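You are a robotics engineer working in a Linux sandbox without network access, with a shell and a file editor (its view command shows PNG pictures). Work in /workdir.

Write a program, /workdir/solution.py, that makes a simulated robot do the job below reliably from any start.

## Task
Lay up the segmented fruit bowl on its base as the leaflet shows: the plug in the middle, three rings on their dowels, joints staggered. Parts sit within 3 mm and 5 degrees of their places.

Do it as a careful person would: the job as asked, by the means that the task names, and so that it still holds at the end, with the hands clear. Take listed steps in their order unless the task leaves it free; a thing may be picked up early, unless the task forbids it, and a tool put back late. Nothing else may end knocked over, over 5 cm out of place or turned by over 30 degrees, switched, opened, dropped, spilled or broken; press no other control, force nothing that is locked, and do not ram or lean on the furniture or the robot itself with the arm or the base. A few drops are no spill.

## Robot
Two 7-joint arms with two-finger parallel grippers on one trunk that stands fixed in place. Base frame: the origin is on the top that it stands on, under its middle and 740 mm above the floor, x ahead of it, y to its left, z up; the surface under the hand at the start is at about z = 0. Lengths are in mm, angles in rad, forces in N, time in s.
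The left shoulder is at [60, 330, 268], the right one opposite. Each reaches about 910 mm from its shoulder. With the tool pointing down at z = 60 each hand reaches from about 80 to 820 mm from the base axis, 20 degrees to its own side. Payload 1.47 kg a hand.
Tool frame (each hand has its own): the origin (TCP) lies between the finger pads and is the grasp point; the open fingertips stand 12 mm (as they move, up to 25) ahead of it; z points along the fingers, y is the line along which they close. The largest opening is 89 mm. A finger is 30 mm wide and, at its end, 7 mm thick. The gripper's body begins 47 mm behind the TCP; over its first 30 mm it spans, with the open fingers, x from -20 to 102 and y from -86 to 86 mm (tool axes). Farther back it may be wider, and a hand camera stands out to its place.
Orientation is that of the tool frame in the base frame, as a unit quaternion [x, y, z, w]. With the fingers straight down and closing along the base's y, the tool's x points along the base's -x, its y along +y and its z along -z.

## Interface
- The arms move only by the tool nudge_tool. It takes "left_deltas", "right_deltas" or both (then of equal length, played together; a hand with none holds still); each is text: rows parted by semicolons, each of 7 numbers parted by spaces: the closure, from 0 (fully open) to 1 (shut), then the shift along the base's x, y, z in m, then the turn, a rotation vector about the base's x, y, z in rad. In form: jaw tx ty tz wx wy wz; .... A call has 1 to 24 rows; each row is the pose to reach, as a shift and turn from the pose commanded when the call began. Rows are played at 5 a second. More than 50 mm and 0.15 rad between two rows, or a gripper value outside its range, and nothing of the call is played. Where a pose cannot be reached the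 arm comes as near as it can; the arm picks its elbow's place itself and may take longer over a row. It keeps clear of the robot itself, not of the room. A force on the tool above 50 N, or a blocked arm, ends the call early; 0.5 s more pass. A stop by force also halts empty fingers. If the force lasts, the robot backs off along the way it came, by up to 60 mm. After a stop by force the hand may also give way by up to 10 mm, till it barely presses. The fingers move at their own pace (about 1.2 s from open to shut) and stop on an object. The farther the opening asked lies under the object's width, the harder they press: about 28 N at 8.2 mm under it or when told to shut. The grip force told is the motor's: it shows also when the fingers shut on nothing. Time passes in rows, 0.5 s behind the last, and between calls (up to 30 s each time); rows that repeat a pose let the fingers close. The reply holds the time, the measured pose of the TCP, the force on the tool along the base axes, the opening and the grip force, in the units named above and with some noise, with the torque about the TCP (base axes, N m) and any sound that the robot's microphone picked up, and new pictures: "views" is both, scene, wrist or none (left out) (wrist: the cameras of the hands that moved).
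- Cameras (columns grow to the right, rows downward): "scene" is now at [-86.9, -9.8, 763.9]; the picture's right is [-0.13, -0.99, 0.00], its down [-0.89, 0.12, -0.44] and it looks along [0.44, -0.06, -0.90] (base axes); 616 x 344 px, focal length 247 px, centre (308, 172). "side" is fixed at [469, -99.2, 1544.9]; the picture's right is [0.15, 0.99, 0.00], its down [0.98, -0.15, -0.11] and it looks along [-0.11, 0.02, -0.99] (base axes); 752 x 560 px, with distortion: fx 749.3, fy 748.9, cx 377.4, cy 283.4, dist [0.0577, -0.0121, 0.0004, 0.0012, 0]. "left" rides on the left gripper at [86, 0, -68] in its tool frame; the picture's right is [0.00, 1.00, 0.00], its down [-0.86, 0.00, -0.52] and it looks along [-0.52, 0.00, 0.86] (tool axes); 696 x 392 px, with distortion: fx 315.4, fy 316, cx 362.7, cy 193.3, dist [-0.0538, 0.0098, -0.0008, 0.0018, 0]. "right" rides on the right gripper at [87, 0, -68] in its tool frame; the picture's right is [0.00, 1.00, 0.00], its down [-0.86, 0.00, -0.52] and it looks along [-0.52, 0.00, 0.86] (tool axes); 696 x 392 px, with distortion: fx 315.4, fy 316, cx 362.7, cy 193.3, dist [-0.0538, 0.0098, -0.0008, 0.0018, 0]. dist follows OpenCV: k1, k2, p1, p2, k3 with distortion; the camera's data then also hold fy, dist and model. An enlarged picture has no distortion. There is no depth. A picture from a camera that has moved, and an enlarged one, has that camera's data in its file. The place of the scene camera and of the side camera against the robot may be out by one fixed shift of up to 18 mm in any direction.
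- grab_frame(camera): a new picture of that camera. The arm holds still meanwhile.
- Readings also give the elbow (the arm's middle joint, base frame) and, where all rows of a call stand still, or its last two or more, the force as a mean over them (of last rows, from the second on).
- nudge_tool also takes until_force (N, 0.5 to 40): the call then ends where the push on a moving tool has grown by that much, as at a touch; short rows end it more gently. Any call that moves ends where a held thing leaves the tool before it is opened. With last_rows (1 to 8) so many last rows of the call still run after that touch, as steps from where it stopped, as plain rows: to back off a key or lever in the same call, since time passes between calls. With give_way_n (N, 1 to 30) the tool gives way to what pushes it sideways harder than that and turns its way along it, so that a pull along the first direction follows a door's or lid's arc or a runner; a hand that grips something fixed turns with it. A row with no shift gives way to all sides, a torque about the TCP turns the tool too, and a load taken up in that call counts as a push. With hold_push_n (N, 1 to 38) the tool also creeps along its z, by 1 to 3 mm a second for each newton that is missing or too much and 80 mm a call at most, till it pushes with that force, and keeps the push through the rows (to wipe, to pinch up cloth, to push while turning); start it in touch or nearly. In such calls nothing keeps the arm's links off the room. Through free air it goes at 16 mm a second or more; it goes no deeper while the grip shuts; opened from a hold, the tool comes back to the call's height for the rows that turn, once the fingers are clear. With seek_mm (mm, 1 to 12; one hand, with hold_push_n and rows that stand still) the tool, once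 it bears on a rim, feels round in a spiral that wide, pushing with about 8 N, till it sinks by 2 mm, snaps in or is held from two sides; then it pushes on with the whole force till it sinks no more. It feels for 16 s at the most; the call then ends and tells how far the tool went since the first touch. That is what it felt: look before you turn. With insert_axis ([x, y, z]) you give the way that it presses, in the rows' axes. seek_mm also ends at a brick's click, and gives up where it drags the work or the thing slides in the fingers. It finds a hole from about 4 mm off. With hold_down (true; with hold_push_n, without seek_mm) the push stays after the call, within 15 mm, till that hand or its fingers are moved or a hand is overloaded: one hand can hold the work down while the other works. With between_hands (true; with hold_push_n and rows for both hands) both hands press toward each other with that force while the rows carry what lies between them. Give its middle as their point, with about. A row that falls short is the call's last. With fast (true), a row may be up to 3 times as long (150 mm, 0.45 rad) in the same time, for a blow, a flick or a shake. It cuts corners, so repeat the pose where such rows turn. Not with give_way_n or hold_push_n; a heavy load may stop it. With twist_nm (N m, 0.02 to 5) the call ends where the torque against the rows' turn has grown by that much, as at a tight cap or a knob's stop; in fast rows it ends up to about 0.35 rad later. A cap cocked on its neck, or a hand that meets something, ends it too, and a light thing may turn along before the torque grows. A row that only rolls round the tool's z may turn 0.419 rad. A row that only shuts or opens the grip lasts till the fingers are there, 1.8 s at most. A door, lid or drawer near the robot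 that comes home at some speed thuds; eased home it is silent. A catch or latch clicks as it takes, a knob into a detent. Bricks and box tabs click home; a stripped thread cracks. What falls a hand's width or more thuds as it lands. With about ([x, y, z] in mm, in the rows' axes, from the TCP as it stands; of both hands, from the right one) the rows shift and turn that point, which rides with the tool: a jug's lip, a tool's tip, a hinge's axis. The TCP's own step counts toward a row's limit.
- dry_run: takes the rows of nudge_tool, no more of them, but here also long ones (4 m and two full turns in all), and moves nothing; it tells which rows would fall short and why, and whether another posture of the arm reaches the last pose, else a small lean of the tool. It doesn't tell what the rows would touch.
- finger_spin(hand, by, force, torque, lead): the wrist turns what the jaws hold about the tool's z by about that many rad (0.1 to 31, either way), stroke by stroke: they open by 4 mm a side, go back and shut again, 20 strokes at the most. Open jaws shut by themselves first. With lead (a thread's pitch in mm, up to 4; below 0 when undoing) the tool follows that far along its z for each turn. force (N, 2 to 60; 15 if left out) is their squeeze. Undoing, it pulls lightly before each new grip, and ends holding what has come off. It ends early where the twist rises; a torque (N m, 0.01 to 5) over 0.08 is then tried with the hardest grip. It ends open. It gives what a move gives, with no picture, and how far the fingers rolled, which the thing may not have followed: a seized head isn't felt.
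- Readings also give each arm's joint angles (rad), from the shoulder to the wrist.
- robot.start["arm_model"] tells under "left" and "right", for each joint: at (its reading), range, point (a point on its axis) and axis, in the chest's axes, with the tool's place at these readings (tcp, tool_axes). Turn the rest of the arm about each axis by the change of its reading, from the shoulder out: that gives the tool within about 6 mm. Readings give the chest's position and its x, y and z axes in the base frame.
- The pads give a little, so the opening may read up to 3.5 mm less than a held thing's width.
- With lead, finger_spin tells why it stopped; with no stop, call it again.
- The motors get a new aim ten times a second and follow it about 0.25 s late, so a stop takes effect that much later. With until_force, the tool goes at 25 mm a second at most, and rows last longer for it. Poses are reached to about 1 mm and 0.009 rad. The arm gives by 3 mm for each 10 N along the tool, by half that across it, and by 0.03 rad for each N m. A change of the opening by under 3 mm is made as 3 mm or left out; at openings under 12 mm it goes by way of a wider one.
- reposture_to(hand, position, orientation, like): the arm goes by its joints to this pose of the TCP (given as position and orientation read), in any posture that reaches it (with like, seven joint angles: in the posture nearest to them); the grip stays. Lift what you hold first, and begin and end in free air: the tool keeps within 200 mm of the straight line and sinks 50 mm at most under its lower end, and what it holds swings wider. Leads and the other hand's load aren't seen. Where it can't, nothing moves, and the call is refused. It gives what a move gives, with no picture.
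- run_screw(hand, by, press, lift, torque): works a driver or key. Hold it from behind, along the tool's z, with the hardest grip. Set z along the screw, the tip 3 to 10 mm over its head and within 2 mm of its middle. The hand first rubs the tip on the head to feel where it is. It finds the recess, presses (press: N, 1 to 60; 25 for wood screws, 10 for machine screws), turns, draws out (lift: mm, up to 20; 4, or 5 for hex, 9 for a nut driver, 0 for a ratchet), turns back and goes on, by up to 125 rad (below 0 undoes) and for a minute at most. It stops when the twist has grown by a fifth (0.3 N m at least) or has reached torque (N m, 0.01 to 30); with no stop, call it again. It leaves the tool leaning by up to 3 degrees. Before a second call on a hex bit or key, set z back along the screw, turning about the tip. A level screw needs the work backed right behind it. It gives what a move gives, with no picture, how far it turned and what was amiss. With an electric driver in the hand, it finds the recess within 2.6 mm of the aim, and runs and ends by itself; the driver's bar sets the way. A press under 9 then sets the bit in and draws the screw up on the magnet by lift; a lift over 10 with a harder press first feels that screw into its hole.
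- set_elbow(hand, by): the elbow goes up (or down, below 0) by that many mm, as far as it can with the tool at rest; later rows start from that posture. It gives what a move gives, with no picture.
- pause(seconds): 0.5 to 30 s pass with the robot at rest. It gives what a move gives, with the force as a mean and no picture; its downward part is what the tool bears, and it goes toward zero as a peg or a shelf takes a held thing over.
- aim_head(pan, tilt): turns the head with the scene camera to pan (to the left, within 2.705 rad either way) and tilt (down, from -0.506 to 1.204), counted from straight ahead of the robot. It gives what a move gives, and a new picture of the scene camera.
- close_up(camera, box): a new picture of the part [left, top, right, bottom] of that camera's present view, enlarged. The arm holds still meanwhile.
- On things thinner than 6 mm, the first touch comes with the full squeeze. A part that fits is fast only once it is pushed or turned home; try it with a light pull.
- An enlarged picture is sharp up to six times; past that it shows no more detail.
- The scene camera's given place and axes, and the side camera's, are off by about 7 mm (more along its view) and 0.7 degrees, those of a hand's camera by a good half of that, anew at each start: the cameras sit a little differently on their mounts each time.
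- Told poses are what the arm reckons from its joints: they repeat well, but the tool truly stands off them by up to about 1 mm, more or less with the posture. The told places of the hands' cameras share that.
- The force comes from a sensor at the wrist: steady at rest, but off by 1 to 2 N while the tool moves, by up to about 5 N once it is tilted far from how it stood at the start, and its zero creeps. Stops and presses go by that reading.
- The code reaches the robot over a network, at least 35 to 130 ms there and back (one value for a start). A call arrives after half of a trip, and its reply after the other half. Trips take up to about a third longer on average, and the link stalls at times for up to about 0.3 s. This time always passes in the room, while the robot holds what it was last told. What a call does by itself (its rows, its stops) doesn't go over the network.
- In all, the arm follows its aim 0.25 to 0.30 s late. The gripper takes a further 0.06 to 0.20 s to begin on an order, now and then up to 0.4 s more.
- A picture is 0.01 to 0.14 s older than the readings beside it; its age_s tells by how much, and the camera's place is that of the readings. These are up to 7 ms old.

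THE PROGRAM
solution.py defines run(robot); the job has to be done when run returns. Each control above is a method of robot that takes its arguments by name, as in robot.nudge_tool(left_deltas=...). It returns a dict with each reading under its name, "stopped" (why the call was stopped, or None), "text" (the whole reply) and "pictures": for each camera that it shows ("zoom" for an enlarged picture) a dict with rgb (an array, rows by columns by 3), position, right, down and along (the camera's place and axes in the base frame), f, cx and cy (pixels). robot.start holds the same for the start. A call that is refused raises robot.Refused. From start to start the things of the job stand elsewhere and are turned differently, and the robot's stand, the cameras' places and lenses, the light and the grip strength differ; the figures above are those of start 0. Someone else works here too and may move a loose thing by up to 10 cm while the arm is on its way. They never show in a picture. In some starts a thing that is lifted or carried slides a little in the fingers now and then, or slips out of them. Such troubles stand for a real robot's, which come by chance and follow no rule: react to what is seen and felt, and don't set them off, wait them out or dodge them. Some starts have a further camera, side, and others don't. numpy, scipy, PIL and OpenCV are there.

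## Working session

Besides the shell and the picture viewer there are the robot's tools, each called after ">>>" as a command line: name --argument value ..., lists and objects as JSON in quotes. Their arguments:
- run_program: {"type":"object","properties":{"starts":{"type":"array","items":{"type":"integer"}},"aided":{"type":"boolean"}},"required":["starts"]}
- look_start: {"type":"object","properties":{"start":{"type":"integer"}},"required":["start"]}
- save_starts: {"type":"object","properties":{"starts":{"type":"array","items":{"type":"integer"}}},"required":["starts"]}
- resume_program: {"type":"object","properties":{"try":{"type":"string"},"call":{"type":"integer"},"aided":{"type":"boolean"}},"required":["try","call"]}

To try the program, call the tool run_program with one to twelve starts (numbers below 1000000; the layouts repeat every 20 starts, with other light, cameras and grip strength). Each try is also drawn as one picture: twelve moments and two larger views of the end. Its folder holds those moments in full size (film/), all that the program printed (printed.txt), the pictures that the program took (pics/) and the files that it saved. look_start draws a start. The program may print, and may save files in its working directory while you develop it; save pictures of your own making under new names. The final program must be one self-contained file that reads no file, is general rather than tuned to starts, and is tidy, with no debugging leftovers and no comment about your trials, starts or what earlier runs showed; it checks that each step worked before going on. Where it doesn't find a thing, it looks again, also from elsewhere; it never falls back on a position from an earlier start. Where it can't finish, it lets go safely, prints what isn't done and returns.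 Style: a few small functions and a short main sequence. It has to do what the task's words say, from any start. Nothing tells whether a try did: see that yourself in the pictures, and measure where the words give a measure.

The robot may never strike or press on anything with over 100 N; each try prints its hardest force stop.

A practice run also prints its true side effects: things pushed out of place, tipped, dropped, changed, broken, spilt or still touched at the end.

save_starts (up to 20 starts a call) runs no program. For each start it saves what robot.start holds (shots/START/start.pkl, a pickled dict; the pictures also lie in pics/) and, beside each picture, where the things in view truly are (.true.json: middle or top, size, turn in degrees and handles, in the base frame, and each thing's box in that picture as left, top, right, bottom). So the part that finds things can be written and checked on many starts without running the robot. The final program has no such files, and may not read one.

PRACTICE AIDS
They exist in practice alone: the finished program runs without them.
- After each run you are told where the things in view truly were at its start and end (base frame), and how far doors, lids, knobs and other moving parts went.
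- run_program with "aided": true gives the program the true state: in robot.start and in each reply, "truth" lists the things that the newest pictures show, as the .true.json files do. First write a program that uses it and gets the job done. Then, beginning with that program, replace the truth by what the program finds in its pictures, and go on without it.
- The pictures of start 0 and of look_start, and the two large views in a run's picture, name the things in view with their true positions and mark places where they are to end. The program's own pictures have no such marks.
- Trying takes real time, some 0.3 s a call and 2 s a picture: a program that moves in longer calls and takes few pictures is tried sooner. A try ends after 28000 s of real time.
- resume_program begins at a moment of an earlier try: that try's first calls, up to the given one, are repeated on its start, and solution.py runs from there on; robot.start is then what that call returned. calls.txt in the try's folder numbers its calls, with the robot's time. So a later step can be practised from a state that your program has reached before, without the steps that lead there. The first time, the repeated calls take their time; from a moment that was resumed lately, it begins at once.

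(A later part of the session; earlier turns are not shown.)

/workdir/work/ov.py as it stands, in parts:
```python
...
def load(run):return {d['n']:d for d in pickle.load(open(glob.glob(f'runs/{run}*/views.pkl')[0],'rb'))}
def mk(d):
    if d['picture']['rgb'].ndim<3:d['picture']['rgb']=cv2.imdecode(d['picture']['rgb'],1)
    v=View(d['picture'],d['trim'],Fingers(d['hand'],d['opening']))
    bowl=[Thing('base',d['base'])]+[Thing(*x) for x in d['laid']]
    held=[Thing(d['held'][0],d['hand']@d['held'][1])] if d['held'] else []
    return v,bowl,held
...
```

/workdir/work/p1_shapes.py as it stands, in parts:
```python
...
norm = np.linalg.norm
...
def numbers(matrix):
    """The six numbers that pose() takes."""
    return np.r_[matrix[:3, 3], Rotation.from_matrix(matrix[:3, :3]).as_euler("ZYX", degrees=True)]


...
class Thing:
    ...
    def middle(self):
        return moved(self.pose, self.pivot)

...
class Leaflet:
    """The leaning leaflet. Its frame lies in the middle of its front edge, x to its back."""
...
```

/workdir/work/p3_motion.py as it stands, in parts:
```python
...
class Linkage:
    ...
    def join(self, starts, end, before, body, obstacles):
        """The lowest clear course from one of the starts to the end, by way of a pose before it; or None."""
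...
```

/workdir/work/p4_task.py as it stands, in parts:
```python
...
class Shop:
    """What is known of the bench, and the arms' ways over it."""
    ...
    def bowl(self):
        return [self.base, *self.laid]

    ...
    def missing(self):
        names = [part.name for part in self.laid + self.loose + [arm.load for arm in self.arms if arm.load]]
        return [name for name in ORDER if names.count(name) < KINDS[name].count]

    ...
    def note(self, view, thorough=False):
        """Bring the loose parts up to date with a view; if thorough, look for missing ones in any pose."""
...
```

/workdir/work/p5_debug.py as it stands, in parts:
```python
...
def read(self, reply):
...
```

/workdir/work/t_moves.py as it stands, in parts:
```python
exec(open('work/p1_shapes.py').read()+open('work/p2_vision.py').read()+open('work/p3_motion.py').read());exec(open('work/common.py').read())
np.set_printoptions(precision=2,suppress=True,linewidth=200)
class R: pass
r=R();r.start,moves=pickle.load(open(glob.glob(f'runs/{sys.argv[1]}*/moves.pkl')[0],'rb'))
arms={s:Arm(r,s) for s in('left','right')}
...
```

```bash
cd /workdir && cat work/p4_task.py
```

```text
# ---------------------------------------------------------------- the workshop

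class Shop:
    """What is known of the bench, and the arms' ways over it."""

    def __init__(self, robot):
        self.robot, self.arms = robot, [Arm(robot, "left"), Arm(robot, "right")]
        self.base = Thing("base", np.eye(4))
        self.room = Room(self.base, [arm.foot for arm in self.arms])
        self.leaflet, self.laid, self.loose, self.tried = None, [], [], []
        self.trail = None  # where a part last went missing

    @property
    def bowl(self):
        return [self.base, *self.laid]

    def other(self, arm):
        return self.arms[arm is self.arms[0]]

    def obstacles(self, arm=None, but=None):
        """All that is in the way of this arm, or of either, but one loose part."""
        berths = [Berth(self.other(arm), self.other(arm).joints)] if arm else []
        return [self.room, self.leaflet, *berths, *self.bowl, *(part for part in self.loose if part is not but)]

    def seats(self, name):
        kind = KINDS[name]
        return [Thing(name, self.base.pose @ pose(z=kind.seat, yaw=kind.turn + 90 * index))
                for index in range(kind.count)]

    def free_seats(self, name):
        return [seat for seat in self.seats(name) if all(norm(seat.middle - part.middle) > 5 for part in self.laid)]

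    def missing(self):
        names = [part.name for part in self.laid + self.loose + [arm.load for arm in self.arms if arm.load]]
        return [name for name in ORDER if names.count(name) < KINDS[name].count]

    def failures(self, hand):
        """How often something was tried in vain with the hand at about this pose."""
        return sum(norm(offset(hand, other)) < 12 for other in self.tried)

    def go(self, arm, goal):
        arm.run(arm.travel(arm.course(), [goal], arm.body(), self.obstacles(arm)).legs)

    def tuck(self, arm):
        """Turn the elbow to where it has room; the hand stays."""
        obstacles = self.obstacles(arm)
        if arm.elbow_room(arm.course(), obstacles) < 40:
            with contextlib.suppress(Setback, IndexError):
                arm.run(arm.swing(arm.course(), arm.postures(arm.pose, obstacles)[0].joints, arm.body(), obstacles).legs)

    def park(self, arm):
        """Bring the arm to its own side of the bowl, high up."""
        place = np.array([470, self.base.pose[1, 3] + arm.sign * 400, 320])
        if norm(arm.pose[:3, 3] - place) > 45:
            self.tuck(arm)
            self.go(arm, pose(*place, bearing(place - arm.foot) + 180))

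    def view(self, arm, target, turn, distance):
        """A picture of the target; turn is the hand's, from pointing away from the arm's foot."""
        self.park(self.other(arm))
        above = pose(*target, bearing(target - arm.foot) + turn)
        self.go(arm, above @ pose(86 - 0.42 * distance, 0, 0.91 * distance - 68))
        return arm.look()

    def note(self, view, thorough=False):
        """Bring the loose parts up to date with a view; if thorough, look for missing ones in any pose."""
        blockers = [*self.bowl, self.leaflet]
        found = find_parts(view, blockers, self.loose)
        for part in [part for part in self.loose if view.shares(part, blockers)[1] > 0.15]:
            self.loose.remove(part)
            if not any(part.overlaps(other) for other in found):
                self.trail = part.middle
        self.adopt(found)
        for name in self.missing() if thorough else ():
            self.adopt(find_tumbled(view, name, blockers + self.loose))

    def adopt(self, parts):
        for part in parts:
            rivals = [old for old in self.loose if old.overlaps(part)]
            if all(part.trust > old.trust - 0.3 for old in rivals):
                self.loose = [old for old in self.loose if old not in rivals] + [part]


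def locate_base(shop):
    """Find the base roughly, in the pictures at hand or else by looking round."""
    def pictures():
        yield from (shop.robot.start["pictures"][camera] for camera in ("scene", "left", "right"))
        for arm in shop.arms:
            goal = pose(*arm.foot + (280, 0, 340), 180)
            arm.reposture(goal, arm.postures(goal, [shop.base])[0].joints)
        for pan in (0, 0.4, -0.4):
            yield shop.robot.aim_head(pan=pan, tilt=1.05)["pictures"]["scene"]

    base = next(filter(None, (find_base(View(picture)) for picture in pictures())), None)
    if base is None:
        raise Stuck("the base was not found")
    shop.base.pose = base.pose
    shop.leaflet = Leaflet(pose(*base.pose[:2, 3]) @ pose(160), 1.6 * LEAFLET_WIDTH)


def calibrate_camera(shop, arm):
    """Look at the bare base from several sides, to place both it and the hand's camera exactly."""
    sightings = []
    for turn, distance in ((60, 330), (140, 230), (220, 220), (300, 330), (260, 280), (180, 260), (100, 280)):
        with contextlib.suppress(Setback):
            view = shop.view(arm, shop.base.pose[:3, 3] + (0, 0, 50), 180 + arm.sign * (turn - 180), distance)
            base = find_base(view, FREE)
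            if base and norm(base.middle - shop.base.middle) < 60:
                sightings.append((view, base))
        if len(sightings) >= 4:
            trim, where, error = calibrate(sightings)
            if error < 1.2:
                arm.trim, shop.base.pose = trim, where
                return [View(view.picture, trim, *view.fingers) for view, _ in sightings]
    raise Stuck(f"the {arm.side} camera could not be set by the base")


def locate_leaflet(shop):
    for arm, turn in itertools.product(shop.arms[::-1], (55, 180, 305)):
        with contextlib.suppress(Setback):
            view = shop.view(arm, shop.base.pose[:3, 3] + (70, 0, 0), 180 + arm.sign * (turn - 180), 440)
            leaflet = find_leaflet(view, shop.base)
            if leaflet:
                shop.leaflet = leaflet
                return view
    raise Stuck("the leaflet was not found")


def search(shop):
    """Look over the mat, from other sides in each round, till no part is missing."""
    middle = shop.base.pose[:3, 3] * (0, 1, 0)
    targets = [middle + (x, side * y, 0) for side in (-1, 1) for x, y in ((450, 330), (150, 420), (130, 130))]
    if shop.trail is not None:
        targets = [shop.trail * (1, 1, 0)] + sorted(targets, key=lambda target: norm(target - shop.trail))
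    for turns, distance in (((180, 110, 250), 420), ((80, 280, 150), 330), ((280, 80, 210), 330)):
        for target in targets:
            if not shop.missing():
                return
            for arm, turn in itertools.product(sorted(shop.arms, key=lambda arm: norm(target - arm.foot)), turns):
                with contextlib.suppress(Setback):
                    shop.note(shop.view(arm, target, turn, distance), thorough=True)
                    break


def get_bearings(shop):
    """Find the base, set the hands' cameras by it, and find the leaflet and the parts."""
    locate_base(shop)
    views = [view for arm in shop.arms for view in calibrate_camera(shop, arm)]
    for view in views + [locate_leaflet(shop)]:
        shop.note(view)


# ---------------------------------------------------------------- choosing

# where a held part waits, from its place: outward, to pass between its neighbours, and up
OUTWARD, OVER_RING, OVER_DOWELS = 3, 50, DOWEL_HEIGHT + 2.5
STANDOFF = 200  # how far a hand waits from a part that the other one holds out


def over(place, height):
    return place.pose @ pose(OUTWARD if place.kind.inner else 0, 0, height)


def pick_course(shop, arm, grasp):
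    """The imagined course that takes a part off the mat. Its last legs: in, out from under the rim, up."""
    hand, obstacles = grasp.part.pose @ grasp.grip.pose, shop.obstacles(arm, grasp.part)
    course = arm.travel(arm.course(), [hand @ pose(z=HOVER), hand], hand_hull(grasp.opening), obstacles)
    lifted = arm.straight(course, shifted(hand, grasp.pull), laden(grasp.grip), obstacles, 1)
    lifted = arm.straight(lifted, shifted(lifted.pose, (0, 0, 45)), laden(grasp.grip), obstacles, 1)
    if not arm.allows(hand, any_posture=True):
        raise Setback("the robot would be in its own way")
    return lifted._replace(legs=course.legs[:-1])


def set_courses(shop, arm, course, grip, places, obstacles):
    """Those places that a held part can be brought to, each with the legs to well over it."""
    def strain(place):
        hand = place.pose @ grip.pose
        turn = (numbers(hand)[3] - bearing(hand[:3, 3] - arm.foot)) % 360
        return abs(turn - 180) // 110 + shop.failures(hand)

    places = sorted([place for place in places if 200 < norm(place.middle - arm.foot) < 700][:40], key=strain)[:12]
    errands = [[over(place, height) @ grip.pose for height in (OVER_RING, OVER_DOWELS)] for place in places]
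    for number, found in arm.travels(course._replace(legs=[]), errands, laden(grip), obstacles):
        yield places[number], found.legs[:-1]


def seat_places(shop, name):
    seats = shop.free_seats(name)
    return [slid(seat, angle) for seat in seats for angle in range(0, 360, 40)] if name == "plug" else seats


def spare_places(shop, part):
    """Roomy places on the mat, from which the part will be easy to take later; best first."""
    base, others = shop.base.pose[:3, 3], shop.obstacles(but=part) + shop.seats("large")
    middles = lattice(range(150, 600, 30), base[1] + np.arange(-480, 481, 30), (0,))
    reach = np.min([norm(middles - arm.foot, axis=1) for arm in shop.arms], 0)
    middles = middles[(reach < 560) & (norm(middles - base, axis=1) > 215)
                      & (clearance(middles[:, None] + [(0, 0, 100), (0, 0, 200)], others[:2]) > 150)]
    shape, places = Thing(part.name, pose(-part.pivot[0])), []
    for yaw in range(0, 360, 45):
        gaps = clearance(middles[:, None] + moved(pose(yaw=yaw), shape.layer(10)), others)
        places += [(norm(middle - part.middle) / 20 - min(gap, 65), pose(*middle, yaw) @ shape.pose)
                   for middle, gap in zip(middles, gaps) if gap > 30]
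    return [Thing(part.name, where) for _, where in sorted(places, key=lambda place: place[0])[:400]]


def choose(shop, parts, places, square):
    """The best arm and grasp for bringing one of the parts to one of the places, or None."""
    options = [(grasp.cost + abs(norm(part.middle - arm.foot) - 400) / 150
                + 4 * shop.failures(part.pose @ grasp.grip.pose), arm, grasp)
               for part in parts for grasp in grasps(part, shop.obstacles(but=part), shop.base.middle, square)
               for arm in shop.arms if norm(part.middle - arm.foot) < 880]
    for _, arm, grasp in sorted(options, key=lambda option: option[0]):
        with contextlib.suppress(Setback):
            course = pick_course(shop, arm, grasp)
            if any(set_courses(shop, arm, course, grasp.grip, places, shop.obstacles(arm, grasp.part))
                   if from_top(grasp.grip) else partners(grasp.grip)):
                return arm, grasp._replace(grip=grasp.grip._replace(square=square)), course.legs
    return None


def hemmed_in(shop, part):
    """Whether the growing bowl would keep the hands from taking this part when its turn comes."""
    if part.name == "plug" or norm(part.middle - shop.base.middle) > 220:
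        return False
    rings = [seat for name in ORDER[:ORDER.index(part.name) + 1] for seat in shop.seats(name)]
    return not any(grasps(part, [shop.room, shop.leaflet, shop.base, *rings], shop.base.middle, True))


def choices(shop, name):
    """What to pick up next, best first: to clear the bowl's way, to lay, or to bring within easy reach."""
    parts = [part for part in shop.loose if part.name == name]
    for part in shop.loose:
        if hemmed_in(shop, part):
            yield choose(shop, [part], spare_places(shop, part), False)
    yield choose(shop, parts, seat_places(shop, name), True)
    neighbours = [other for other in shop.loose
                  if other not in parts and any(norm(other.middle - part.middle) < 130 for part in parts)]
    for part in parts + neighbours:
        yield choose(shop, [part], spare_places(shop, part), False)
        if part.name == "plug" and not part.flat:  # either end of it may come up
            part.pose = part.pose @ pose(z=part.kind.height, roll=180)
            yield choose(shop, [part], spare_places(shop, part), False)


def meetings(shop, giver):
    """Poses in the air, clear of the bowl where possible, for handing over the held part; with the other grip."""
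    spots = lattice((330, 420), range(-240, 241, 80), (170, 250))
    spots = sorted(spots, key=lambda spot: spot[2] + abs(spot[1]) / 4 - min(norm((spot - shop.base.middle)[:2]), 230))
    middle = pose(*-giver.held().pivot)
    for grip in itertools.islice(partners(giver.load), 4):
        apart, up = (giver.load.pose[:3, 2] + sign * grip.pose[:3, 2] for sign in (-1, 1))
        level = np.eye(4)
        level[:3, :3] = [axis / norm(axis) for axis in (apart, np.cross(up, apart), up)]
        for spot, turn in itertools.product(spots, (0, 30, -30)):
            yield pose(*spot, giver.sign * (90 + turn)) @ level @ middle, grip


def meeting_courses(shop, giver, taker):
    """The taker's grip, and the legs of both arms, for the first meeting that has room."""
    fixed = shop.obstacles()
    for where, grip in meetings(shop, giver):
        given, taken, hull = where @ giver.load.pose, where @ grip.pose, hand_hull(round(grip.width + 13))
        with contextlib.suppress(Setback):
            if taker.postures(taken, fixed):
                offer = giver.travel(giver.course(), [given], giver.body(), shop.obstacles(giver))
                giver.straight(offer, given @ pose(z=STANDOFF), hull, fixed)
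                obstacles = [*fixed[:2], Berth(giver, offer.joints), *fixed[2:]]
                wait = taker.travel(taker.course(), [taken @ pose(z=STANDOFF)], hull, obstacles)
                taker.straight(wait, taken, hull, fixed)
                return grip, offer.legs, wait.legs
    raise Stuck(f"there is no room to turn a {giver.load.name} part over")


# ---------------------------------------------------------------- handling

def agree(part, other, shift):
    """Whether two sightings are of one part that lies much the same way."""
    turn = norm(offset(part.pose, other.pose)[3:])
    return part.name == other.name and norm(part.middle - other.middle) < shift and turn < 2 * shift


def look_closely(shop, arm, part):
    """The part as it lies under the hand now."""
    part.trust = -np.inf
    shop.note(arm.look())
    shop.loose = [other for other in shop.loose if other is not part]
    for other in shop.loose:
        if agree(part, other, 10):
            return other
    raise Setback(f"a {part.name} part is not where it was")


def between_fingers(shop, arm, part):
    """Whether the part, as far as it shows, still lies where the open fingers have come down; corrects its pose."""
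    view, seen = arm.look(), Thing(part.name, part.pose)
    if view.shows(part.layer(), shop.bowl).mean() < 0.3:
        return True
    if refit(view, seen, shop.bowl, (2.5, 1.5, 1)) < 0.45 or not agree(part, seen, 3.5):
        return False
    part.pose = seen.pose
    return True


def take(shop, arm, grasp, legs):
    """Go over the part, look at it again, and pick it up."""
    shop.tried.append(grasp.part.pose @ grasp.grip.pose)
    arm.grip(grasp.opening)
    arm.run(legs)
    part = look_closely(shop, arm, grasp.part)
    hand = part.pose @ grasp.grip.pose
    arm.straight(arm.course(), hand, arm.body(), shop.obstacles(arm, part), 1.5)
    if not arm.allows(hand):
        arm.barred.append(arm.pose)
        raise Setback("the robot is in its own way")
    arm.move(hand @ pose(z=HOVER - 25))
    if not (arm.feel(hand) and between_fingers(shop, arm, part) and arm.clasp(part, grasp.grip)):
        arm.move(hand @ pose(z=HOVER))
        look_closely(shop, arm, part)
        raise Setback(f"a {part.name} part was not gripped")
    shop.loose.remove(part)
    if grasp.pull.any():
        arm.feel(shifted(arm.pose, grasp.pull + (0, 0, 0.5)))
    arm.feel(shifted(arm.pose, (0, 0, 45)), 15)


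def hand_over(shop, giver):
    """Let the other hand take a part that had tumbled, from its top side."""
    taker = shop.other(giver)
    grip, offer, wait = meeting_courses(shop, giver, taker)
    giver.run(offer)
    taker.grip(grip.width + 13)
    taker.run(wait)
    taker.move(giver.held().pose @ grip.pose @ pose(z=HOVER))
    seen = fit_held(taker.look(), giver.held(), giver.pose @ pose(z=-16), [Fingers(giver.pose, giver.opening)])
    if seen.support > 0.5:
        giver.load = giver.load._replace(pose=inv(seen.pose) @ giver.pose)
    hand = giver.held().pose @ grip.pose
    taker.move(hand @ pose(z=HOVER - 25))
    if not (taker.feel(hand) and taker.clasp(giver.held(), grip._replace(square=False))):
        taker.move(hand @ pose(z=STANDOFF))
        giver.barred.append(giver.pose @ pose(z=STANDOFF))
        shop.park(taker)
        raise Setback(f"a {grip.name} part was not handed over")
    giver.release(STANDOFF * giver.pose[:3, 2])
    shop.park(giver)


def carry(shop, arm, places):
    """Bring the held part to just over the best of the places. Gives that place, or None."""
    for place, legs in set_courses(shop, arm, arm.course(), arm.load, places, shop.obstacles(arm)):
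        shop.tried.append(place.pose @ arm.load.pose)
        arm.run(legs)
        return place
    return None


def put_down(shop, arm):
    """Put the held part on a roomy place of the mat."""
    place = carry(shop, arm, spare_places(shop, arm.held()))
    if place is None:
        raise Stuck("there is no place to put a part down")
    arm.feel(place.pose @ pose(z=-3) @ arm.load.pose, 5, 4)
    place.pose = pose(*arm.held().pose[:2, 3], 0, numbers(place.pose)[3])
    shop.loose.append(place if place.kind.inner else slid(place, -numbers(place.pose)[3]))
    arm.release()


def sight(shop, arm, seat):
    """The seat as one picture of both the held part and the bowl shows it; renews the grip's pose."""
    view = arm.look()
    held = fit_held(view, arm.held(), arm.pose @ pose(z=-16), shop.bowl[-3:])
    below = shop.bowl[-8:]
    bowl = fit(view, below, STEADY, [Thing(seat.name, held.pose)], (3, 2, 1.5, 1, 1))
    if min(held.support, bowl.support) < 0.4:
        raise Setback(f"a {seat.name} part and its seat do not show well enough")
    arm.load = arm.load._replace(pose=inv(held.pose) @ arm.pose)
    return Thing(seat.name, bowl.pose @ inv(below[0].pose) @ seat.pose)


def insert(shop, arm, seat):
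    """Lower the held part onto its seat. Gives how high it stands there, or None if it is not in."""
    target = sight(shop, arm, seat)
    arm.feel(over(target, OVER_DOWELS) @ arm.load.pose, 6)
    target = sight(shop, arm, seat)
    arm.feel(target.pose @ pose(z=OVER_DOWELS) @ arm.load.pose, 6)
    arm.feel(target.pose @ pose(z=-2) @ arm.load.pose, 12, 1.5)
    if seat.name == "plug":
        arm.press(15, give_way_n=2)  # lets its chamfer find the socket
    target = sight(shop, arm, seat)
    misses = moved(inv(target.pose) @ arm.held().pose, seat.mouths) - seat.mouths
    height = misses[:, 2].mean()
    depth = DOWEL_HEIGHT if seat.kind.inner else KINDS["base"].height - seat.kind.seat
    entered = height < depth - 1.3 and np.ptp(misses[:, 2]) < 2.5 and norm(misses[:, :2], axis=1).max() < 2.2
    return height if entered else None


def press_home(arm, seat):
    """Press a part that sits tight down with the shut fingers. Gives how high it is then felt to stand."""
    spot = seat.mouths.mean(0) + (4 if seat.kind.inner else 0, 0, seat.kind.height + tip_reach(0))
    home = pose(*moved(seat.pose, spot), numbers(arm.pose)[3])
    arm.move(home @ pose(z=22))
    arm.grip(0)
    for force in (20, 29, 38, 38, 38, None):
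        arm.feel(home @ pose(z=-5), 4, 2)
        height = arm.pose[2, 3] - home[2, 3]
        if height < 1.2 or force is None:
            break
        arm.press(force)
        arm.move(arm.pose @ pose(z=12))
    arm.move(home @ pose(z=55))
    return height


def seated(shop, view, seat):
    """Whether the view shows a part on this seat."""
    others = [thing for thing in shop.bowl[-8:] if thing is not seat]
    seen = fit(view, [seat], STEADY, others, (3, 2, 1.5, 1))
    return seen.support > 0.55 and norm(Thing(seat.name, seen.pose).middle - seat.middle) < 4


def confirm(shop, arm, seat):
    """See that the part stays on its seat with the hand off; if in doubt, from other sides too."""
    if seated(shop, arm.look(), seat):
        return
    for turn in (180, 110, 250):
        with contextlib.suppress(Setback):
            if seated(shop, shop.view(arm, seat.middle, turn, 230), seat):
                return
    shop.laid.remove(seat)
    raise Setback(f"a {seat.name} part did not stay on its seat")


def lay(shop, arm):
    """Put the held part on a free seat. Tells whether it went in."""
    arm.load = arm.load._replace(square=False)  # if this fails, the part is put down and gripped anew
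    seat = carry(shop, arm, seat_places(shop, arm.load.name))
    for _ in range(4 if seat else 0):
        height = insert(shop, arm, seat)
        if height is not None:
            arm.release()
            shop.laid.append(seat)
            if height > 1.2 and press_home(arm, seat) > 2.5:
                raise Stuck(f"a {seat.name} part does not go all the way down")
            confirm(shop, arm, seat)
            return True
        arm.feel(shifted(arm.pose, (0, 0, seat.pose[2, 3] + 36 - arm.held().pose[2, 3])), 25)
    return False


def advance(shop, name):
    """One step toward the next part of this kind lying on its seat."""
    for arm in shop.arms:
        if arm.load:
            if not from_top(arm.load):
                hand_over(shop, arm)
            elif not (arm.load.square and lay(shop, arm)):
                put_down(shop, arm)
            return
    search(shop)
    for arm in shop.arms:
        with contextlib.suppress(Setback):
            shop.park(arm)
    choice = next(filter(None, choices(shop, name)), None)
    if choice is None:
        raise Stuck(f"no {name} part was found within reach")
    take(shop, *choice)


def lay_all(shop, name):
    for _ in range(60):
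        if not shop.free_seats(name):
            return
        try:
            advance(shop, name)
        except Setback as setback:
            print(setback)
            shop.trail = min((arm.pose[:3, 3] for arm in shop.arms), key=lambda place: place[2])
    raise Stuck(f"the {name} parts could not be laid")


def withdraw(shop):
    """Put down what is still held, and take the hands away from the bowl."""
    for arm in shop.arms:
        with contextlib.suppress(Setback, Stuck):
            if arm.load and from_top(arm.load):
                put_down(shop, arm)
        with contextlib.suppress(Setback):
            if arm.load:
                arm.feel(shifted(arm.pose, (0, 0, -arm.pose[2, 3])), 5)
                arm.release()
        with contextlib.suppress(Setback):
            if shop.leaflet:
                shop.park(arm)


def run(robot):
    shop = Shop(robot)
    try:
        get_bearings(shop)
        for name in ORDER:
            lay_all(shop, name)
    except (Stuck, robot.Refused) as trouble:
        left = ", ".join(f"{len(shop.free_seats(name))} {name}" for name in ORDER)
        print(f"Not done: {trouble}. Parts still to be laid: {left}.")
    withdraw(shop)
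```

```bash
cd /workdir && cat work/p5_debug.py work/rep.py work/ov.py work/pv.py work/sub.py work/h.py
```

```text
# ---- development hooks (not part of the final program)
import time as _time, pickle as _pickle
np.set_printoptions(precision=1, suppress=True, linewidth=200)
_S = dict(n=0, t=0, views=[], t0=_time.time())
def _log(*a): print('[%4.0f|%4.0f]' % (_S['t'], _time.time() - _S['t0']), *a)
_read = Arm.read
def read(self, reply):
    _S['t'] = reply['time_s']; _S['f'] = np.array(reply[self.side + '_ft_force'])
    _S['text'] = reply['text']
    try:
        ok = _read(self, reply); shop = _S.get('shop')
        if getattr(shop, 'leaflet', None) and shop.leaflet.width < 500:
            pts = self.links(self.joints)
            for nm, o in (('room', Room(shop.base, [])), ('leaf', shop.leaflet)):
                g = min(o.distance(pts).min() - LINK_RADIUS, o.distance(moved(self.pose, hand_hull(40))).min())
                if g < _S.get('gap', (99,))[0]: _S['gap'] = (round(g), nm, self.side, _S['t'])
    except Setback: _log('   LOST', numbers(self.pose), self.opening, 'after %.1f s' % (_S['t'] - _S.get('lift', [0])[0]), _S.get('lift')); raise
    if reply['stopped'] and 'as much as was asked' not in reply['stopped']: _log('   stop', self.side, str(reply['stopped']).replace('the force on the tool changed by as much as was asked','touch').split(';')[0][:110], numbers(self.pose), _S['f'])
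    elif 'fell short' in reply['text'] or 'fall short' in reply['text']: _log('   short', reply['text'][:200])
    if 'heard' in reply['text'] or 'sound' in reply['text'].lower():
        _log('   sound', [l for l in reply['text'].split('\n') if 'heard' in l or 'sound' in l.lower()][:1])
    return ok
Arm.read = read
_look = Arm.look
def look(self):
    v = _look(self); _S['n'] += 1; v.n = _S['n']
    _S['views'].append(dict(n=v.n, picture={**v.picture, 'rgb': cv2.imencode('.png', v.picture['rgb'])[1]}, trim=self.trim, hand=self.pose, opening=self.opening, side=self.side,
                            base=_S['shop'].base.pose, laid=[(p.name, p.pose) for p in _S['shop'].laid],
                            held=self.load and (self.load.name, inv(self.load.pose)), leaflet=_S['shop'].leaflet.pose))
    return v
Arm.look = look
_allows = Arm.allows
def allows(self, goal, any_posture=False):
    ok = _allows(self, goal, any_posture)
    if any_posture: _S['veto'] = _S.get('veto', 0) + (not ok)
    elif not ok: _log('   dry run refuses', self.side, numbers(goal))
    return ok
Arm.allows = allows
_reposture = Arm.reposture
def reposture(self, goal, joints):
    n = len(_S.get('moves', [])); j = self.joints; _reposture(self, goal, joints)
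    if len(_S.get('moves', [])) > n: _log('   REFUSED', self.side, numbers(goal), (j * 10).round(), (joints * 10).round(), 'then off by %.0f' % norm(offset(self.pose, goal)))
    elif abs(joints - self.joints).max() > 0.4: _log('   joints differ', self.side, (joints * 10).round(), (self.joints * 10).round())
Arm.reposture = reposture
_seated = seated
def seated(shop, view, seat):
    r = _seated(shop, view, seat)
    if not r or _S['sup'] < 0.7: _log('   seated?', view.n, r, '%.2f' % _S['sup'])
    return r
_between = between_fingers
def between_fingers(shop, arm, part):
    m = part.middle; r = _between(shop, arm, part)
    if not r or _S['sup'] < 0.65 or norm(part.middle - m) > 1.5: _log('   between', _S['n'], r, '%.2f' % _S['sup'], part.middle - m)
    return r
_take = take
def take(shop, arm, *a):
    _take(shop, arm, *a); _S['lift'] = (_S['t'], arm.pose[:3, 3])
_init = Shop.__init__
def init(self, robot): _S['shop'] = self; _init(self, robot)
Shop.__init__ = init
_note = Shop.note
def note(self, view, thorough=False):
    was = self.missing(); _note(self, view, thorough)
    odd = [(p.name, p.middle.round(), round(np.degrees(np.arccos(min(1, p.pose[2, 2]))))) for p in self.loose if not p.flat]
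    if self.laid and (was != self.missing() or len(odd) != _S.get('odd', 0)): _log(' note', getattr(view, 'n', ''), len(self.loose), 'missing', self.missing(), odd)
    _S['odd'] = len(odd)
Shop.note = note
_calibrate = calibrate
def calibrate(s):
    r = _calibrate(s); _log('calib', len(s), offset(np.eye(4), r[0]).round(2).tolist(), numbers(r[1])[[0, 1, 3]], 'err %.2f' % r[2]); return r
_bearings = get_bearings
def get_bearings(shop):
    _bearings(shop); search(shop); _log('bearings: views', _S['n'], 'leaflet', numbers(shop.leaflet.pose)[[0, 1, 3]], 'missing', shop.missing(),
                          ' '.join(f'{p.name[0]}{p.middle[:2].round().astype(int).tolist()}' for p in shop.loose) if VERBOSE else len(shop.loose))
_choose = choose
def choose(shop, parts, places, square):
    t = _time.time(); r = _choose(shop, parts, places, square)
    if r:
        a, g, _ = r
        _S['n_lay'] = _S.get('n_lay', 0) + 1
        _log('LAY' if square else 'FETCH', g.part.name, g.part.middle[:2].round(), a.side, 'phi %.0f lean %.0f w %.0f open %d pull %.0f cost %.1f roll %.0f veto %d' % (
            bearing(g.grip.pose[:3, 3]), np.degrees(np.arccos(min(1, g.grip.pose[2, 2]))), g.grip.width, g.opening, norm(g.pull), g.cost, numbers(g.grip.pose)[5], _S.pop('veto', 0)), '%.1fs' % (_time.time() - t))
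    else: _log('no choice', [(p.name, p.middle[:2].round()) for p in parts], square, '%.1fs' % (_time.time() - t))
    return r
_fit = fit
def fit(view, things, freedom, *a, **k):
    r = _fit(view, things, freedom, *a, **k); _S['sup'] = r.support
    if VERBOSE and freedom is STEADY and r.support < 0.65:
        f = things[0].pose @ pose(*things[0].pivot)
        _log('   fit', getattr(view, 'n', ''), things[0].name, numbers(inv(f) @ r.pose @ pose(*things[0].pivot)), '%.2f' % r.support, r.count)
    return r
_fit_held = fit_held
def fit_held(view, part, pads, blockers):
    r = _fit_held(view, part, pads, blockers); d = numbers(inv(pads) @ r.pose @ inv(part.pose) @ pads)
    if abs(d).max() > 2.5 or r.support < 0.68: _log('   held', view.n, part.name, d, '%.2f' % r.support, r.count)
    return r
_follow = Arm.follow
def follow(self, poses, **k):
    j, p = self.joints, self.pose
    r = _follow(self, poses, **k)
    _S.setdefault('moves', []).append((self.side, j, p, poses, self.joints, self.pose, r))
    if not r and not k: _log('   joints', (j * 10).round(), (self.joints * 10).round(), 'elbow', self.chain(self.joints)[1][3])
    return r
Arm.follow = follow
_insert = insert
def insert(shop, arm, seat):
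    r = _insert(shop, arm, seat)
    m = pose(*seat.pivot)
    if r is None or r > 1.2: _log('  insert', r and round(r, 1), seat.middle.round(), numbers(inv(seat.pose @ m) @ arm.pose @ inv(arm.load.pose) @ m), _S['f'], 'w', arm.opening)
    return r
_press_home = press_home
def press_home(arm, seat):
    r = _press_home(arm, seat); _log('  pressed %.1f' % r); return r
_meeting = meeting_courses
def meeting_courses(shop, giver, taker):
    t = _time.time(); r = _meeting(shop, giver, taker)
    _log('MEET', giver.side, numbers(r[1][-1][0]), 'grip', numbers(r[0].pose), '%.1fs' % (_time.time() - t)); return r
_run = run
def run(robot):
    try: _run(robot)
    finally:
        _log('end: laid', len(_S['shop'].laid), 'pictures', _S['n'], [l for l in _S['text'].split('\n') if 'hardest' in l])
        print(' ' * 2600 * PAD)
        _log('end: laid', len(_S['shop'].laid), 'picks', _S.get('n_lay'), 'gap', *_S.get('gap', ()))
        if SAVE: _pickle.dump(_S['views'], open('views.pkl', 'wb')); _pickle.dump((robot.start, _S['moves']), open('moves.pkl', 'wb'))
VERBOSE, SAVE, PAD = True, True, 1
# summary of runs: python3 rep.py 017 [maxlines]
import glob,sys,re
for d in sorted(glob.glob(f'/workdir/runs/{sys.argv[1]}*')):
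    L=[l.rstrip() for l in open(d+'/printed.txt') if l.strip()]
    out=[]
    for l in L:
        if re.search(r'LAY.*cost [0-4]\.|calib 4.*err 0|no choice.*True|end: laid \d+ pictures|bearings.*missing \[\]|seated\? \d+ True|fit \d+ plug',l):continue
        m=re.search(r'pressed (-?[\d.]+)',l)
        if m and -1.5<float(m[1])<1.2:continue
        if re.search(r'insert \d',l):continue
        l=re.sub(r'\|\s*\d+\]',']',l);l=re.sub(r' +',' ',l)
        if not out or out[-1]!=l:out.append(l[:170])
    n=int(sys.argv[2]) if len(sys.argv)>2 else 14
    print('==',d.split('/')[-1]);print('\n'.join(out if len(out)<=n else out[:n-3]+['...']+out[-3:]))
# overlay: python3 work/ov.py rundir n1 n2 ...   (crop x2 about the grip)
exec(open('work/p1_shapes.py').read()+open('work/p2_vision.py').read());exec(open('work/common.py').read())
def load(run):return {d['n']:d for d in pickle.load(open(glob.glob(f'runs/{run}*/views.pkl')[0],'rb'))}
def mk(d):
    if d['picture']['rgb'].ndim<3:d['picture']['rgb']=cv2.imdecode(d['picture']['rgb'],1)
    v=View(d['picture'],d['trim'],Fingers(d['hand'],d['opening']))
    bowl=[Thing('base',d['base'])]+[Thing(*x) for x in d['laid']]
    held=[Thing(d['held'][0],d['hand']@d['held'][1])] if d['held'] else []
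    return v,bowl,held
def show(v,groups,box=(130,90,600,392),k=2):
    im=cv2.resize(v.picture['rgb'][box[1]:box[3],box[0]:box[2],::-1],None,fx=k,fy=k,interpolation=cv2.INTER_CUBIC)
    al=[t for g,_ in groups for t in g]
    for g,c in groups:
        for t in g:
            p,_=t.edges(v.eye);p=p[v.shows(p,al)]
            for q in ((v.project(p)-box[:2]+0.5)*k-0.5).round().astype(int):
                if 0<=q[0]<im.shape[1] and 0<=q[1]<im.shape[0]: im[q[1]:q[1]+2,q[0]:q[0]+2]=c
    return im
def grid(ims,cols=2):
    while len(ims)%cols:ims.append(0*ims[0])
    cv2.imwrite('work/a.png',np.vstack([np.hstack(ims[i:i+cols]) for i in range(0,len(ims),cols)]))
if __name__=='__main__':
    D=load(sys.argv[1]);ims=[]
    for n in sys.argv[2:]:
        v,bowl,held=mk(D[abs(int(n))]);ims.append(show(v,[(bowl,(255,80,0)),(held,(0,255,0))] if int(n)>0 else []))
    grid(ims)
# plain views: python3 work/pv.py run cols n...
exec(open('work/ov.py').read().split("if __name__")[0])
D=load(sys.argv[1]);ims=[mk(D[int(n)])[0].picture['rgb'][...,::-1].copy() for n in sys.argv[3:]]
grid(ims,int(sys.argv[2]))
def sub(f,*pairs):
    p='/workdir/work/'+f;s=open(p).read()
    for a,b in pairs:
        assert s.count(a)==1,(f,a,s.count(a))
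        s=s.replace(a,b)
    open(p,'w').write(s)

import pickle as _pk
np.set_printoptions(precision=1, suppress=True, linewidth=200)
def restore(robot, run, n):
    start,_=_pk.load(open(f'/workdir/runs/{run}/moves.pkl','rb'))
    robot.start.setdefault('arm_model',start['arm_model'])
    shop=Shop(robot);D=_pk.load(open(f'/workdir/runs/{run}/views.pkl','rb'));d=D[n-1]
    shop.base.pose=d['base'];shop.laid=[Thing(*x) for x in d['laid']];shop.leaflet=Leaflet(d['leaflet'],428)
    for arm in shop.arms:arm.trim=[e for e in D if e['side']==arm.side][-1]['trim'];arm.jaw=float(np.clip(1-arm.opening/FULL_OPENING,0,1))
    return shop,D
```

```bash
cd /workdir && ls runs/031_start51 && grep -v '^\s*$' runs/031_start51/printed.txt | cut -c1-220 | head -40
```

```text
calls.txt
film
film.png
moves.pkl
pics
printed.txt
solution.py
views.pkl
[  14|  14] calib 4 [-3.88, 0.85, 2.49, 0.52, -0.37, -0.06] [349.8 106.9  -0. ] err 0.16
[  30|  29] calib 4 [4.19, -3.19, -3.12, 0.24, 0.01, 0.29] [349.8 106.8  -0. ] err 0.20
[  81| 190] bearings: views 14 leaflet [524.8 151.8   1.5] missing [] s[206, 213] p[446, 220] s[266, -348] l[160, 50] l[341, -120] m[135, -179] s[453, -145] m[326, 5] m[180, 580] l[183, 400] s[473, 504] l[443, 339] m[363
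[  86| 198] FETCH medium [326.   5.] left phi -23 lean 0 w 8 open 22 pull 15 cost 9.9 roll 0 veto 0 5.0s
[ 258| 374] LAY plug [444. 220.] left phi 0 lean 0 w 30 open 44 pull 0 cost 0.0 roll 0 veto 0 1.0s
[ 288| 401]   insert 3.2 [350. 107.  54.] [-0.5 -0.2  2.9 -0.1 -0.6  0.1] [ 3.  -2.8  2.8] w 29.4
[ 305| 412]   pressed 0.7
[ 435| 556] LAY small [ 454. -146.] right phi 0 lean 0 w 38 open 52 pull 0 cost 0.0 roll 0 veto 0 1.2s
[ 456| 577]    held 67 small [-2.  -0.2 -6.4  2.3 -0.2  0. ] 0.90 193
[ 459| 580]    held 68 small [-0.6  0.5 -3.   0.1  0.2 -0. ] 0.91 191
[ 598| 728] LAY small [474. 504.] left phi 0 lean 0 w 38 open 52 pull 0 cost 0.0 roll 0 veto 0 0.9s
[ 620| 746]    held 94 small [-2.6  0.3 -3.1  2.   0.1  0. ] 0.94 185
[ 760| 877] LAY small [206. 213.] right phi -6 lean 15 w 38 open 52 pull 0 cost 1.5 roll 0 veto 0 0.8s
[ 776| 888]    LOST [ 201.   209.4   76.6 -129.4   15.4   -0.1] 4.7 after 162.4 s (614.1, array([473.2, 504.6,  72.1]))
a small part slipped out of the right hand
[ 786| 896]  note 121 9 missing ['medium'] []
[ 823| 932]  note 126 8 missing ['small', 'medium'] []
[ 873| 981]  note 132 9 missing ['medium'] []
[ 933|1034] LAY small [210. 220.] right phi 6 lean 15 w 38 open 52 pull 0 cost 1.5 roll -0 veto 0 1.1s
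[1094|1199] LAY small [ 267. -348.] left phi -12 lean 0 w 38 open 52 pull 0 cost 1.0 roll 0 veto 0 0.9s
[1271|1378] LAY medium [364. 297.] left phi 0 lean 0 w 38 open 52 pull 0 cost 0.0 roll 0 veto 0 1.0s
[1435|1552] LAY medium [180. 581.] left phi 0 lean 0 w 38 open 52 pull 0 cost 0.0 roll 0 veto 0 0.8s
[1458|1578]    held 224 medium [-1.  -0.1 -3.   1.4  0.1 -0.3] 0.95 176
[1597|1726] LAY medium [ 135. -180.] left phi 17 lean 15 w 38 open 52 pull 0 cost 2.5 roll 0 veto 0 1.0s
[1624|1754]    held 251 medium [-0.3 -1.3 -0.2 -2.5  0.2  0.2] 0.90 180
[1645|1784]  note 256 4 missing ['large'] []
[1650|1790]  note 257 4 missing ['medium'] []
[1753|1893] no choice [] True 0.0s
Not done: no medium part was found within reach. Parts still to be laid: 0 plug, 0 small, 1 medium, 4 large.
[1753|1893] end: laid 8 pictures 275 []
[1753|1893] end: laid 8 picks 10 gap 13 room left 1116.2
```

```bash
cd /workdir && python3 work/pv.py 031_start51 3 13 14 15 16 17 18 && python3 - <<'E'
import pickle,numpy as np
exec(open('/workdir/work/p1_shapes.py').read())
np.set_printoptions(precision=1,suppress=True,linewidth=200)
st,M=pickle.load(open('/workdir/runs/031_start51/moves.pkl','rb'))
k=0
for i,(side,j,p,poses,j2,p2,r) in enumerate(M):
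    if 30<i<75: print(i,side,numbers(p2),len(poses),r)
E
sed -n 1,200p runs/031_start51/calls.txt | awk 'NR>=75 && NR<=130' | cut -c1-110
```

```text
31 left [446.1 220.6 150.2  39.7  -0.    0.1] 2 True
32 left [351.8 107.1 129.   39.7  -0.    0.1] 1 True
33 left [351.7 109.1  92.7  39.7  -0.    0.1] 8 True
34 left [352.4 107.9  92.8  39.7  -0.    0.1] 1 True
35 left [350.9 107.6  88.2  39.6  -0.6  -0.1] 11 False
36 left [350.2 107.3  81.4  39.6  -0.9  -0.1] 8 True
37 left [350.2 107.3  81.4  39.6  -0.9  -0.2] 1 True
38 left [350.2 107.3  81.4  39.6  -0.9  -0.2] 3 True
39 left [347.8 109.7 133.7  39.7  -0.7   0.2] 2 True
40 left [349.5 106.8 113.4  39.6  -0.1  -0. ] 1 True
41 left [349.5 106.8 113.4  39.6  -0.1  -0. ] 3 True
42 left [349.2 106.6  94.8  39.6  -0.1  -0. ] 14 False
43 left [350.4 105.8  91.9  39.6  -0.3   0. ] 8 True
44 left [350.4 105.8  92.   39.6  -0.1  -0.1] 1 True
45 left [349.5 106.7 100.3  39.6  -0.1  -0. ] 1 True
46 left [349.7 106.5  92.1  39.6  -0.1  -0. ] 7 False
47 left [349.4 106.5 146.   40.1   0.3   0.1] 2 True
48 left [349.2 106.9 150.   40.1   0.3  -0. ] 1 True
49 right [ 222.3 -292.   231.6  160.8    0.     0.1] 2 True
50 right [ 199.8 -330.2  232.4  160.9    0.     0.1] 2 True
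51 right [ 222.3 -290.8  232.3  160.9   -0.     0.5] 2 True
52 right [ 245.3 -252.7  232.5  160.9   -0.1   -0.3] 2 True
53 left [136.4 184.6 232.4  97.   -0.1   0.1] 2 True
54 left [159.4 145.1 232.5  97.   -0.4   0.2] 2 True
55 right [ 189.7 -279.3  231.3 -139.5    0.3   -0. ] 2 True
56 right [ 228.9 -256.5  232.1 -139.4    0.    -0.1] 2 True
57 left [179.1 215.5 232.  156.8   0.    0. ] 2 True
58 left [217.9 193.5 232.2 156.8  -0.2   0. ] 2 True
59 right [ 468.9 -292.8  319.8 -175.     0.1    0.1] 3 True
60 right [ 453.5 -146.1  113.2  -72.     0.     0.3] 2 True
61 right [ 453.  -146.2   88.1  -72.     0.    -0.2] 1 True
62 right [ 453.6 -146.    26.8  -72.     0.    -0.2] 13 True
63 right [ 453.7 -146.    27.1  -72.5    0.    -0.2] 3 True
64 right [ 453.8 -145.7   72.3  -72.5    0.    -0.2] 9 True
65 right [ 453.2 -146.1  149.8  -72.5   -0.    -0.3] 3 True
66 right [414.6 107.1 128.9 -90.3   0.1  -0.2] 1 True
67 right [414.3 104.2 100.  -92.3   0.1   0.4] 6 True
68 right [411.2 103.  102.8 -92.8   0.4  -0.3] 1 True
69 right [411.1 104.2  88.1 -92.8   0.2  -0.1] 11 True
70 right [411.2 104.1  88.1 -92.8   0.2  -0.2] 3 True
71 right [411.2 104.8 141.3 -92.8   0.3  -0.2] 2 True
72 right [410.6 104.2 149.4 -92.8   0.2  -0.2] 1 True
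73 right [ 238.6 -308.   231.7  160.7   -0.1   -0.1] 2 True
74 right [ 199.8 -330.4  232.7  160.7   -0.    -0.1] 2 True
75 163.7 s reposture_to
76 163.8 s grab_frame
77 168.3 s reposture_to
78 170.8 s reposture_to
79 171.0 s grab_frame
80 174.9 s reposture_to
81 175.0 s grab_frame
82 179.8 s reposture_to
83 180.0 s grab_frame
84 184.7 s reposture_to
85 185.8 s nudge_tool
86 186.9 s nudge_tool
87 187.1 s grab_frame
88 190.1 s nudge_tool
89 192.0 s nudge_tool
90 193.9 s reposture_to
91 196.4 s reposture_to
92 198.1 s reposture_to
93 199.2 s nudge_tool
94 199.3 s grab_frame
95 201.9 s nudge_tool
96 204.7 s reposture_to
97 204.8 s grab_frame
98 210.2 s reposture_to
99 210.4 s grab_frame
100 215.5 s reposture_to
101 218.5 s reposture_to
102 218.6 s grab_frame
103 222.7 s reposture_to
104 222.9 s grab_frame
105 228.6 s reposture_to
106 228.7 s grab_frame
107 233.8 s reposture_to
108 234.9 s nudge_tool
109 235.1 s grab_frame
110 236.8 s nudge_tool
111 239.4 s reposture_to
112 242.3 s reposture_to
113 243.4 s nudge_tool
114 243.5 s grab_frame
115 247.1 s nudge_tool
116 249.7 s reposture_to
117 249.9 s grab_frame
118 253.6 s reposture_to
119 253.7 s grab_frame
120 258.1 s reposture_to
121 258.6 s dry_run
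122 260.6 s nudge_tool
123 263.9 s reposture_to
124 264.8 s nudge_tool
125 265.0 s grab_frame
126 266.1 s dry_run
127 267.0 s nudge_tool
128 270.3 s nudge_tool
129 270.4 s grab_frame
130 272.4 s nudge_tool
```

View /workdir/work/a.png

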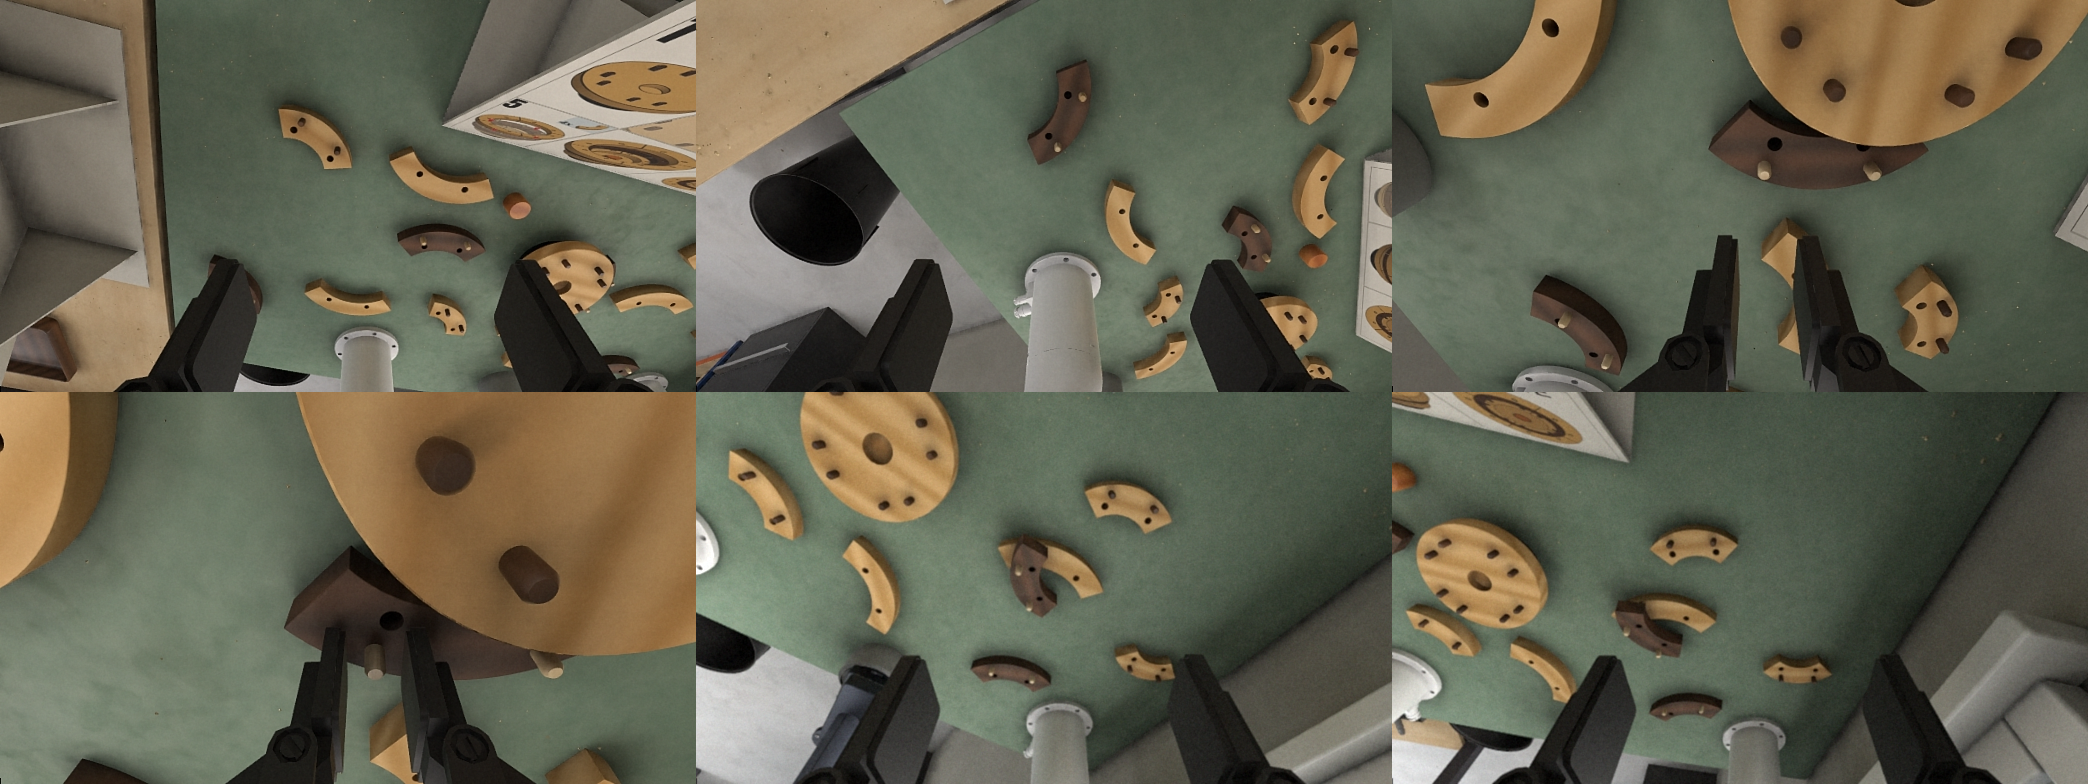

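```bash
cd /workdir && cat > work/t_replay.py <<'E'
# replay note() over views: python3 work/t_replay.py RUN from to [thorough]
import sys
exec(open('work/ov.py').read().split("if __name__")[0]);exec(open('work/p3_motion.py').read()+open('work/p4_task.py').read())
np.set_printoptions(precision=1,suppress=True,linewidth=200)
D=load(sys.argv[1]);a,b=int(sys.argv[2]),int(sys.argv[3])
start,M=pickle.load(open(glob.glob(f'runs/{sys.argv[1]}*/moves.pkl')[0],'rb'))
class R: pass
r=R();r.start=start;shop=Shop(r)
last=D[max(D)]
shop.base.pose=last['base'];shop.leaflet=Leaflet(last['leaflet'],428)
trims={d['side']:d['trim'] for d in D.values()}
for n in range(a,b+1):
    d=D[n];d['trim']=trims[d['side']];v,bowl,held=mk(d);shop.laid=bowl[1:]
    shop.note(v,len(sys.argv)>4)
    print(n,len(shop.loose),shop.missing(),' '.join(f'{p.name[0]}{p.middle.round().astype(int).tolist()}{p.trust:.1f}'.replace(' ','') for p in shop.loose if norm(p.middle[:2]-(330,-100))<130))
E
python3 work/t_replay.py 031_start51 1 15; python3 - <<'E'
import pickle,numpy as np
exec(open('/workdir/work/p1_shapes.py').read())
np.set_printoptions(precision=1,suppress=True,linewidth=200)
st,M=pickle.load(open('/workdir/runs/031_start51/moves.pkl','rb'))
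for i,(side,j,p,poses,j2,p2,r) in enumerate(M[:18]):
    print(i,side,numbers(p2),len(poses),r)
E
```

```text
1 8 ['small', 'medium', 'large'] l[343,-120,10]1.2 m[327,5,10]1.1
2 9 ['small', 'medium'] l[343,-120,10]1.2 m[327,5,10]1.1
3 9 ['small', 'medium'] m[327,5,10]1.0 l[342,-120,10]1.0
4 10 ['small', 'medium'] m[327,5,10]1.0 l[342,-120,10]0.9
5 11 ['medium'] l[342,-120,10]1.0 m[327,5,10]0.9
6 11 ['medium'] l[342,-120,10]1.2 m[327,5,10]0.7
7 11 ['medium'] l[342,-120,10]1.2 m[327,5,10]1.0
8 11 ['medium'] l[342,-120,10]1.2 m[327,5,10]1.2
9 11 ['medium'] l[342,-120,10]1.2 m[327,5,10]0.9
10 12 ['medium'] l[342,-121,10]1.0 m[327,5,10]0.9
11 12 ['medium'] l[342,-121,10]1.0 m[327,5,10]0.9
12 12 ['medium'] l[341,-120,10]0.9 m[326,5,10]0.8
13 12 ['medium'] l[341,-120,10]0.9 m[326,5,10]0.8
14 13 [] l[341,-120,10]0.9 m[326,5,10]0.8
15 12 ['large'] m[327,5,10]1.4
0 left [ 470.3  506.5  320.4 -156.7    0.1   -0.1] 3 True
1 left [294.3   3.1 132.2 -88.4  -0.1  -0.4] 1 True
2 left [293.9   2.6 108.  -88.4  -0.    0.2] 1 True
3 left [294.4   2.2  47.1 -88.4  -0.    0.2] 13 True
4 left [294.3   2.3  47.  -88.4  -0.    0.2] 3 True
5 left [291.3 -12.6  47.6 -88.4  -0.    0.2] 4 True
6 left [291.1 -12.4  92.7 -88.4  -0.    0.2] 9 True
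7 left [291.4 -12.1 149.6 -88.4  -0.    0.2] 2 True
8 left [319.4 -76.3 149.9 134.8   0.2   0.3] 2 True
9 left [320.4 -76.4  96.9 134.4  -0.    0.3] 2 True
10 left [321.2 -78.1  66.8 134.4  -0.    0.3] 14 False
11 left [321.2 -78.1  66.9 134.6  -0.    0.3] 3 True
12 left [320.8 -77.7 121.6 134.6  -0.    0.3] 2 True
13 left [320.8 -77.9 150.7 134.5  -0.    0.3] 1 True
14 left [298.8 -38.3 149.3 134.6   0.1   0.2] 2 True
15 right [ 222.3 -291.1  231.8  160.9    0.2    0.1] 2 True
16 right [ 199.1 -331.1  232.6  160.5    0.    -0.5] 2 True
17 right [ 222.  -291.6  232.9  160.5   -0.1    0. ] 2 True
```

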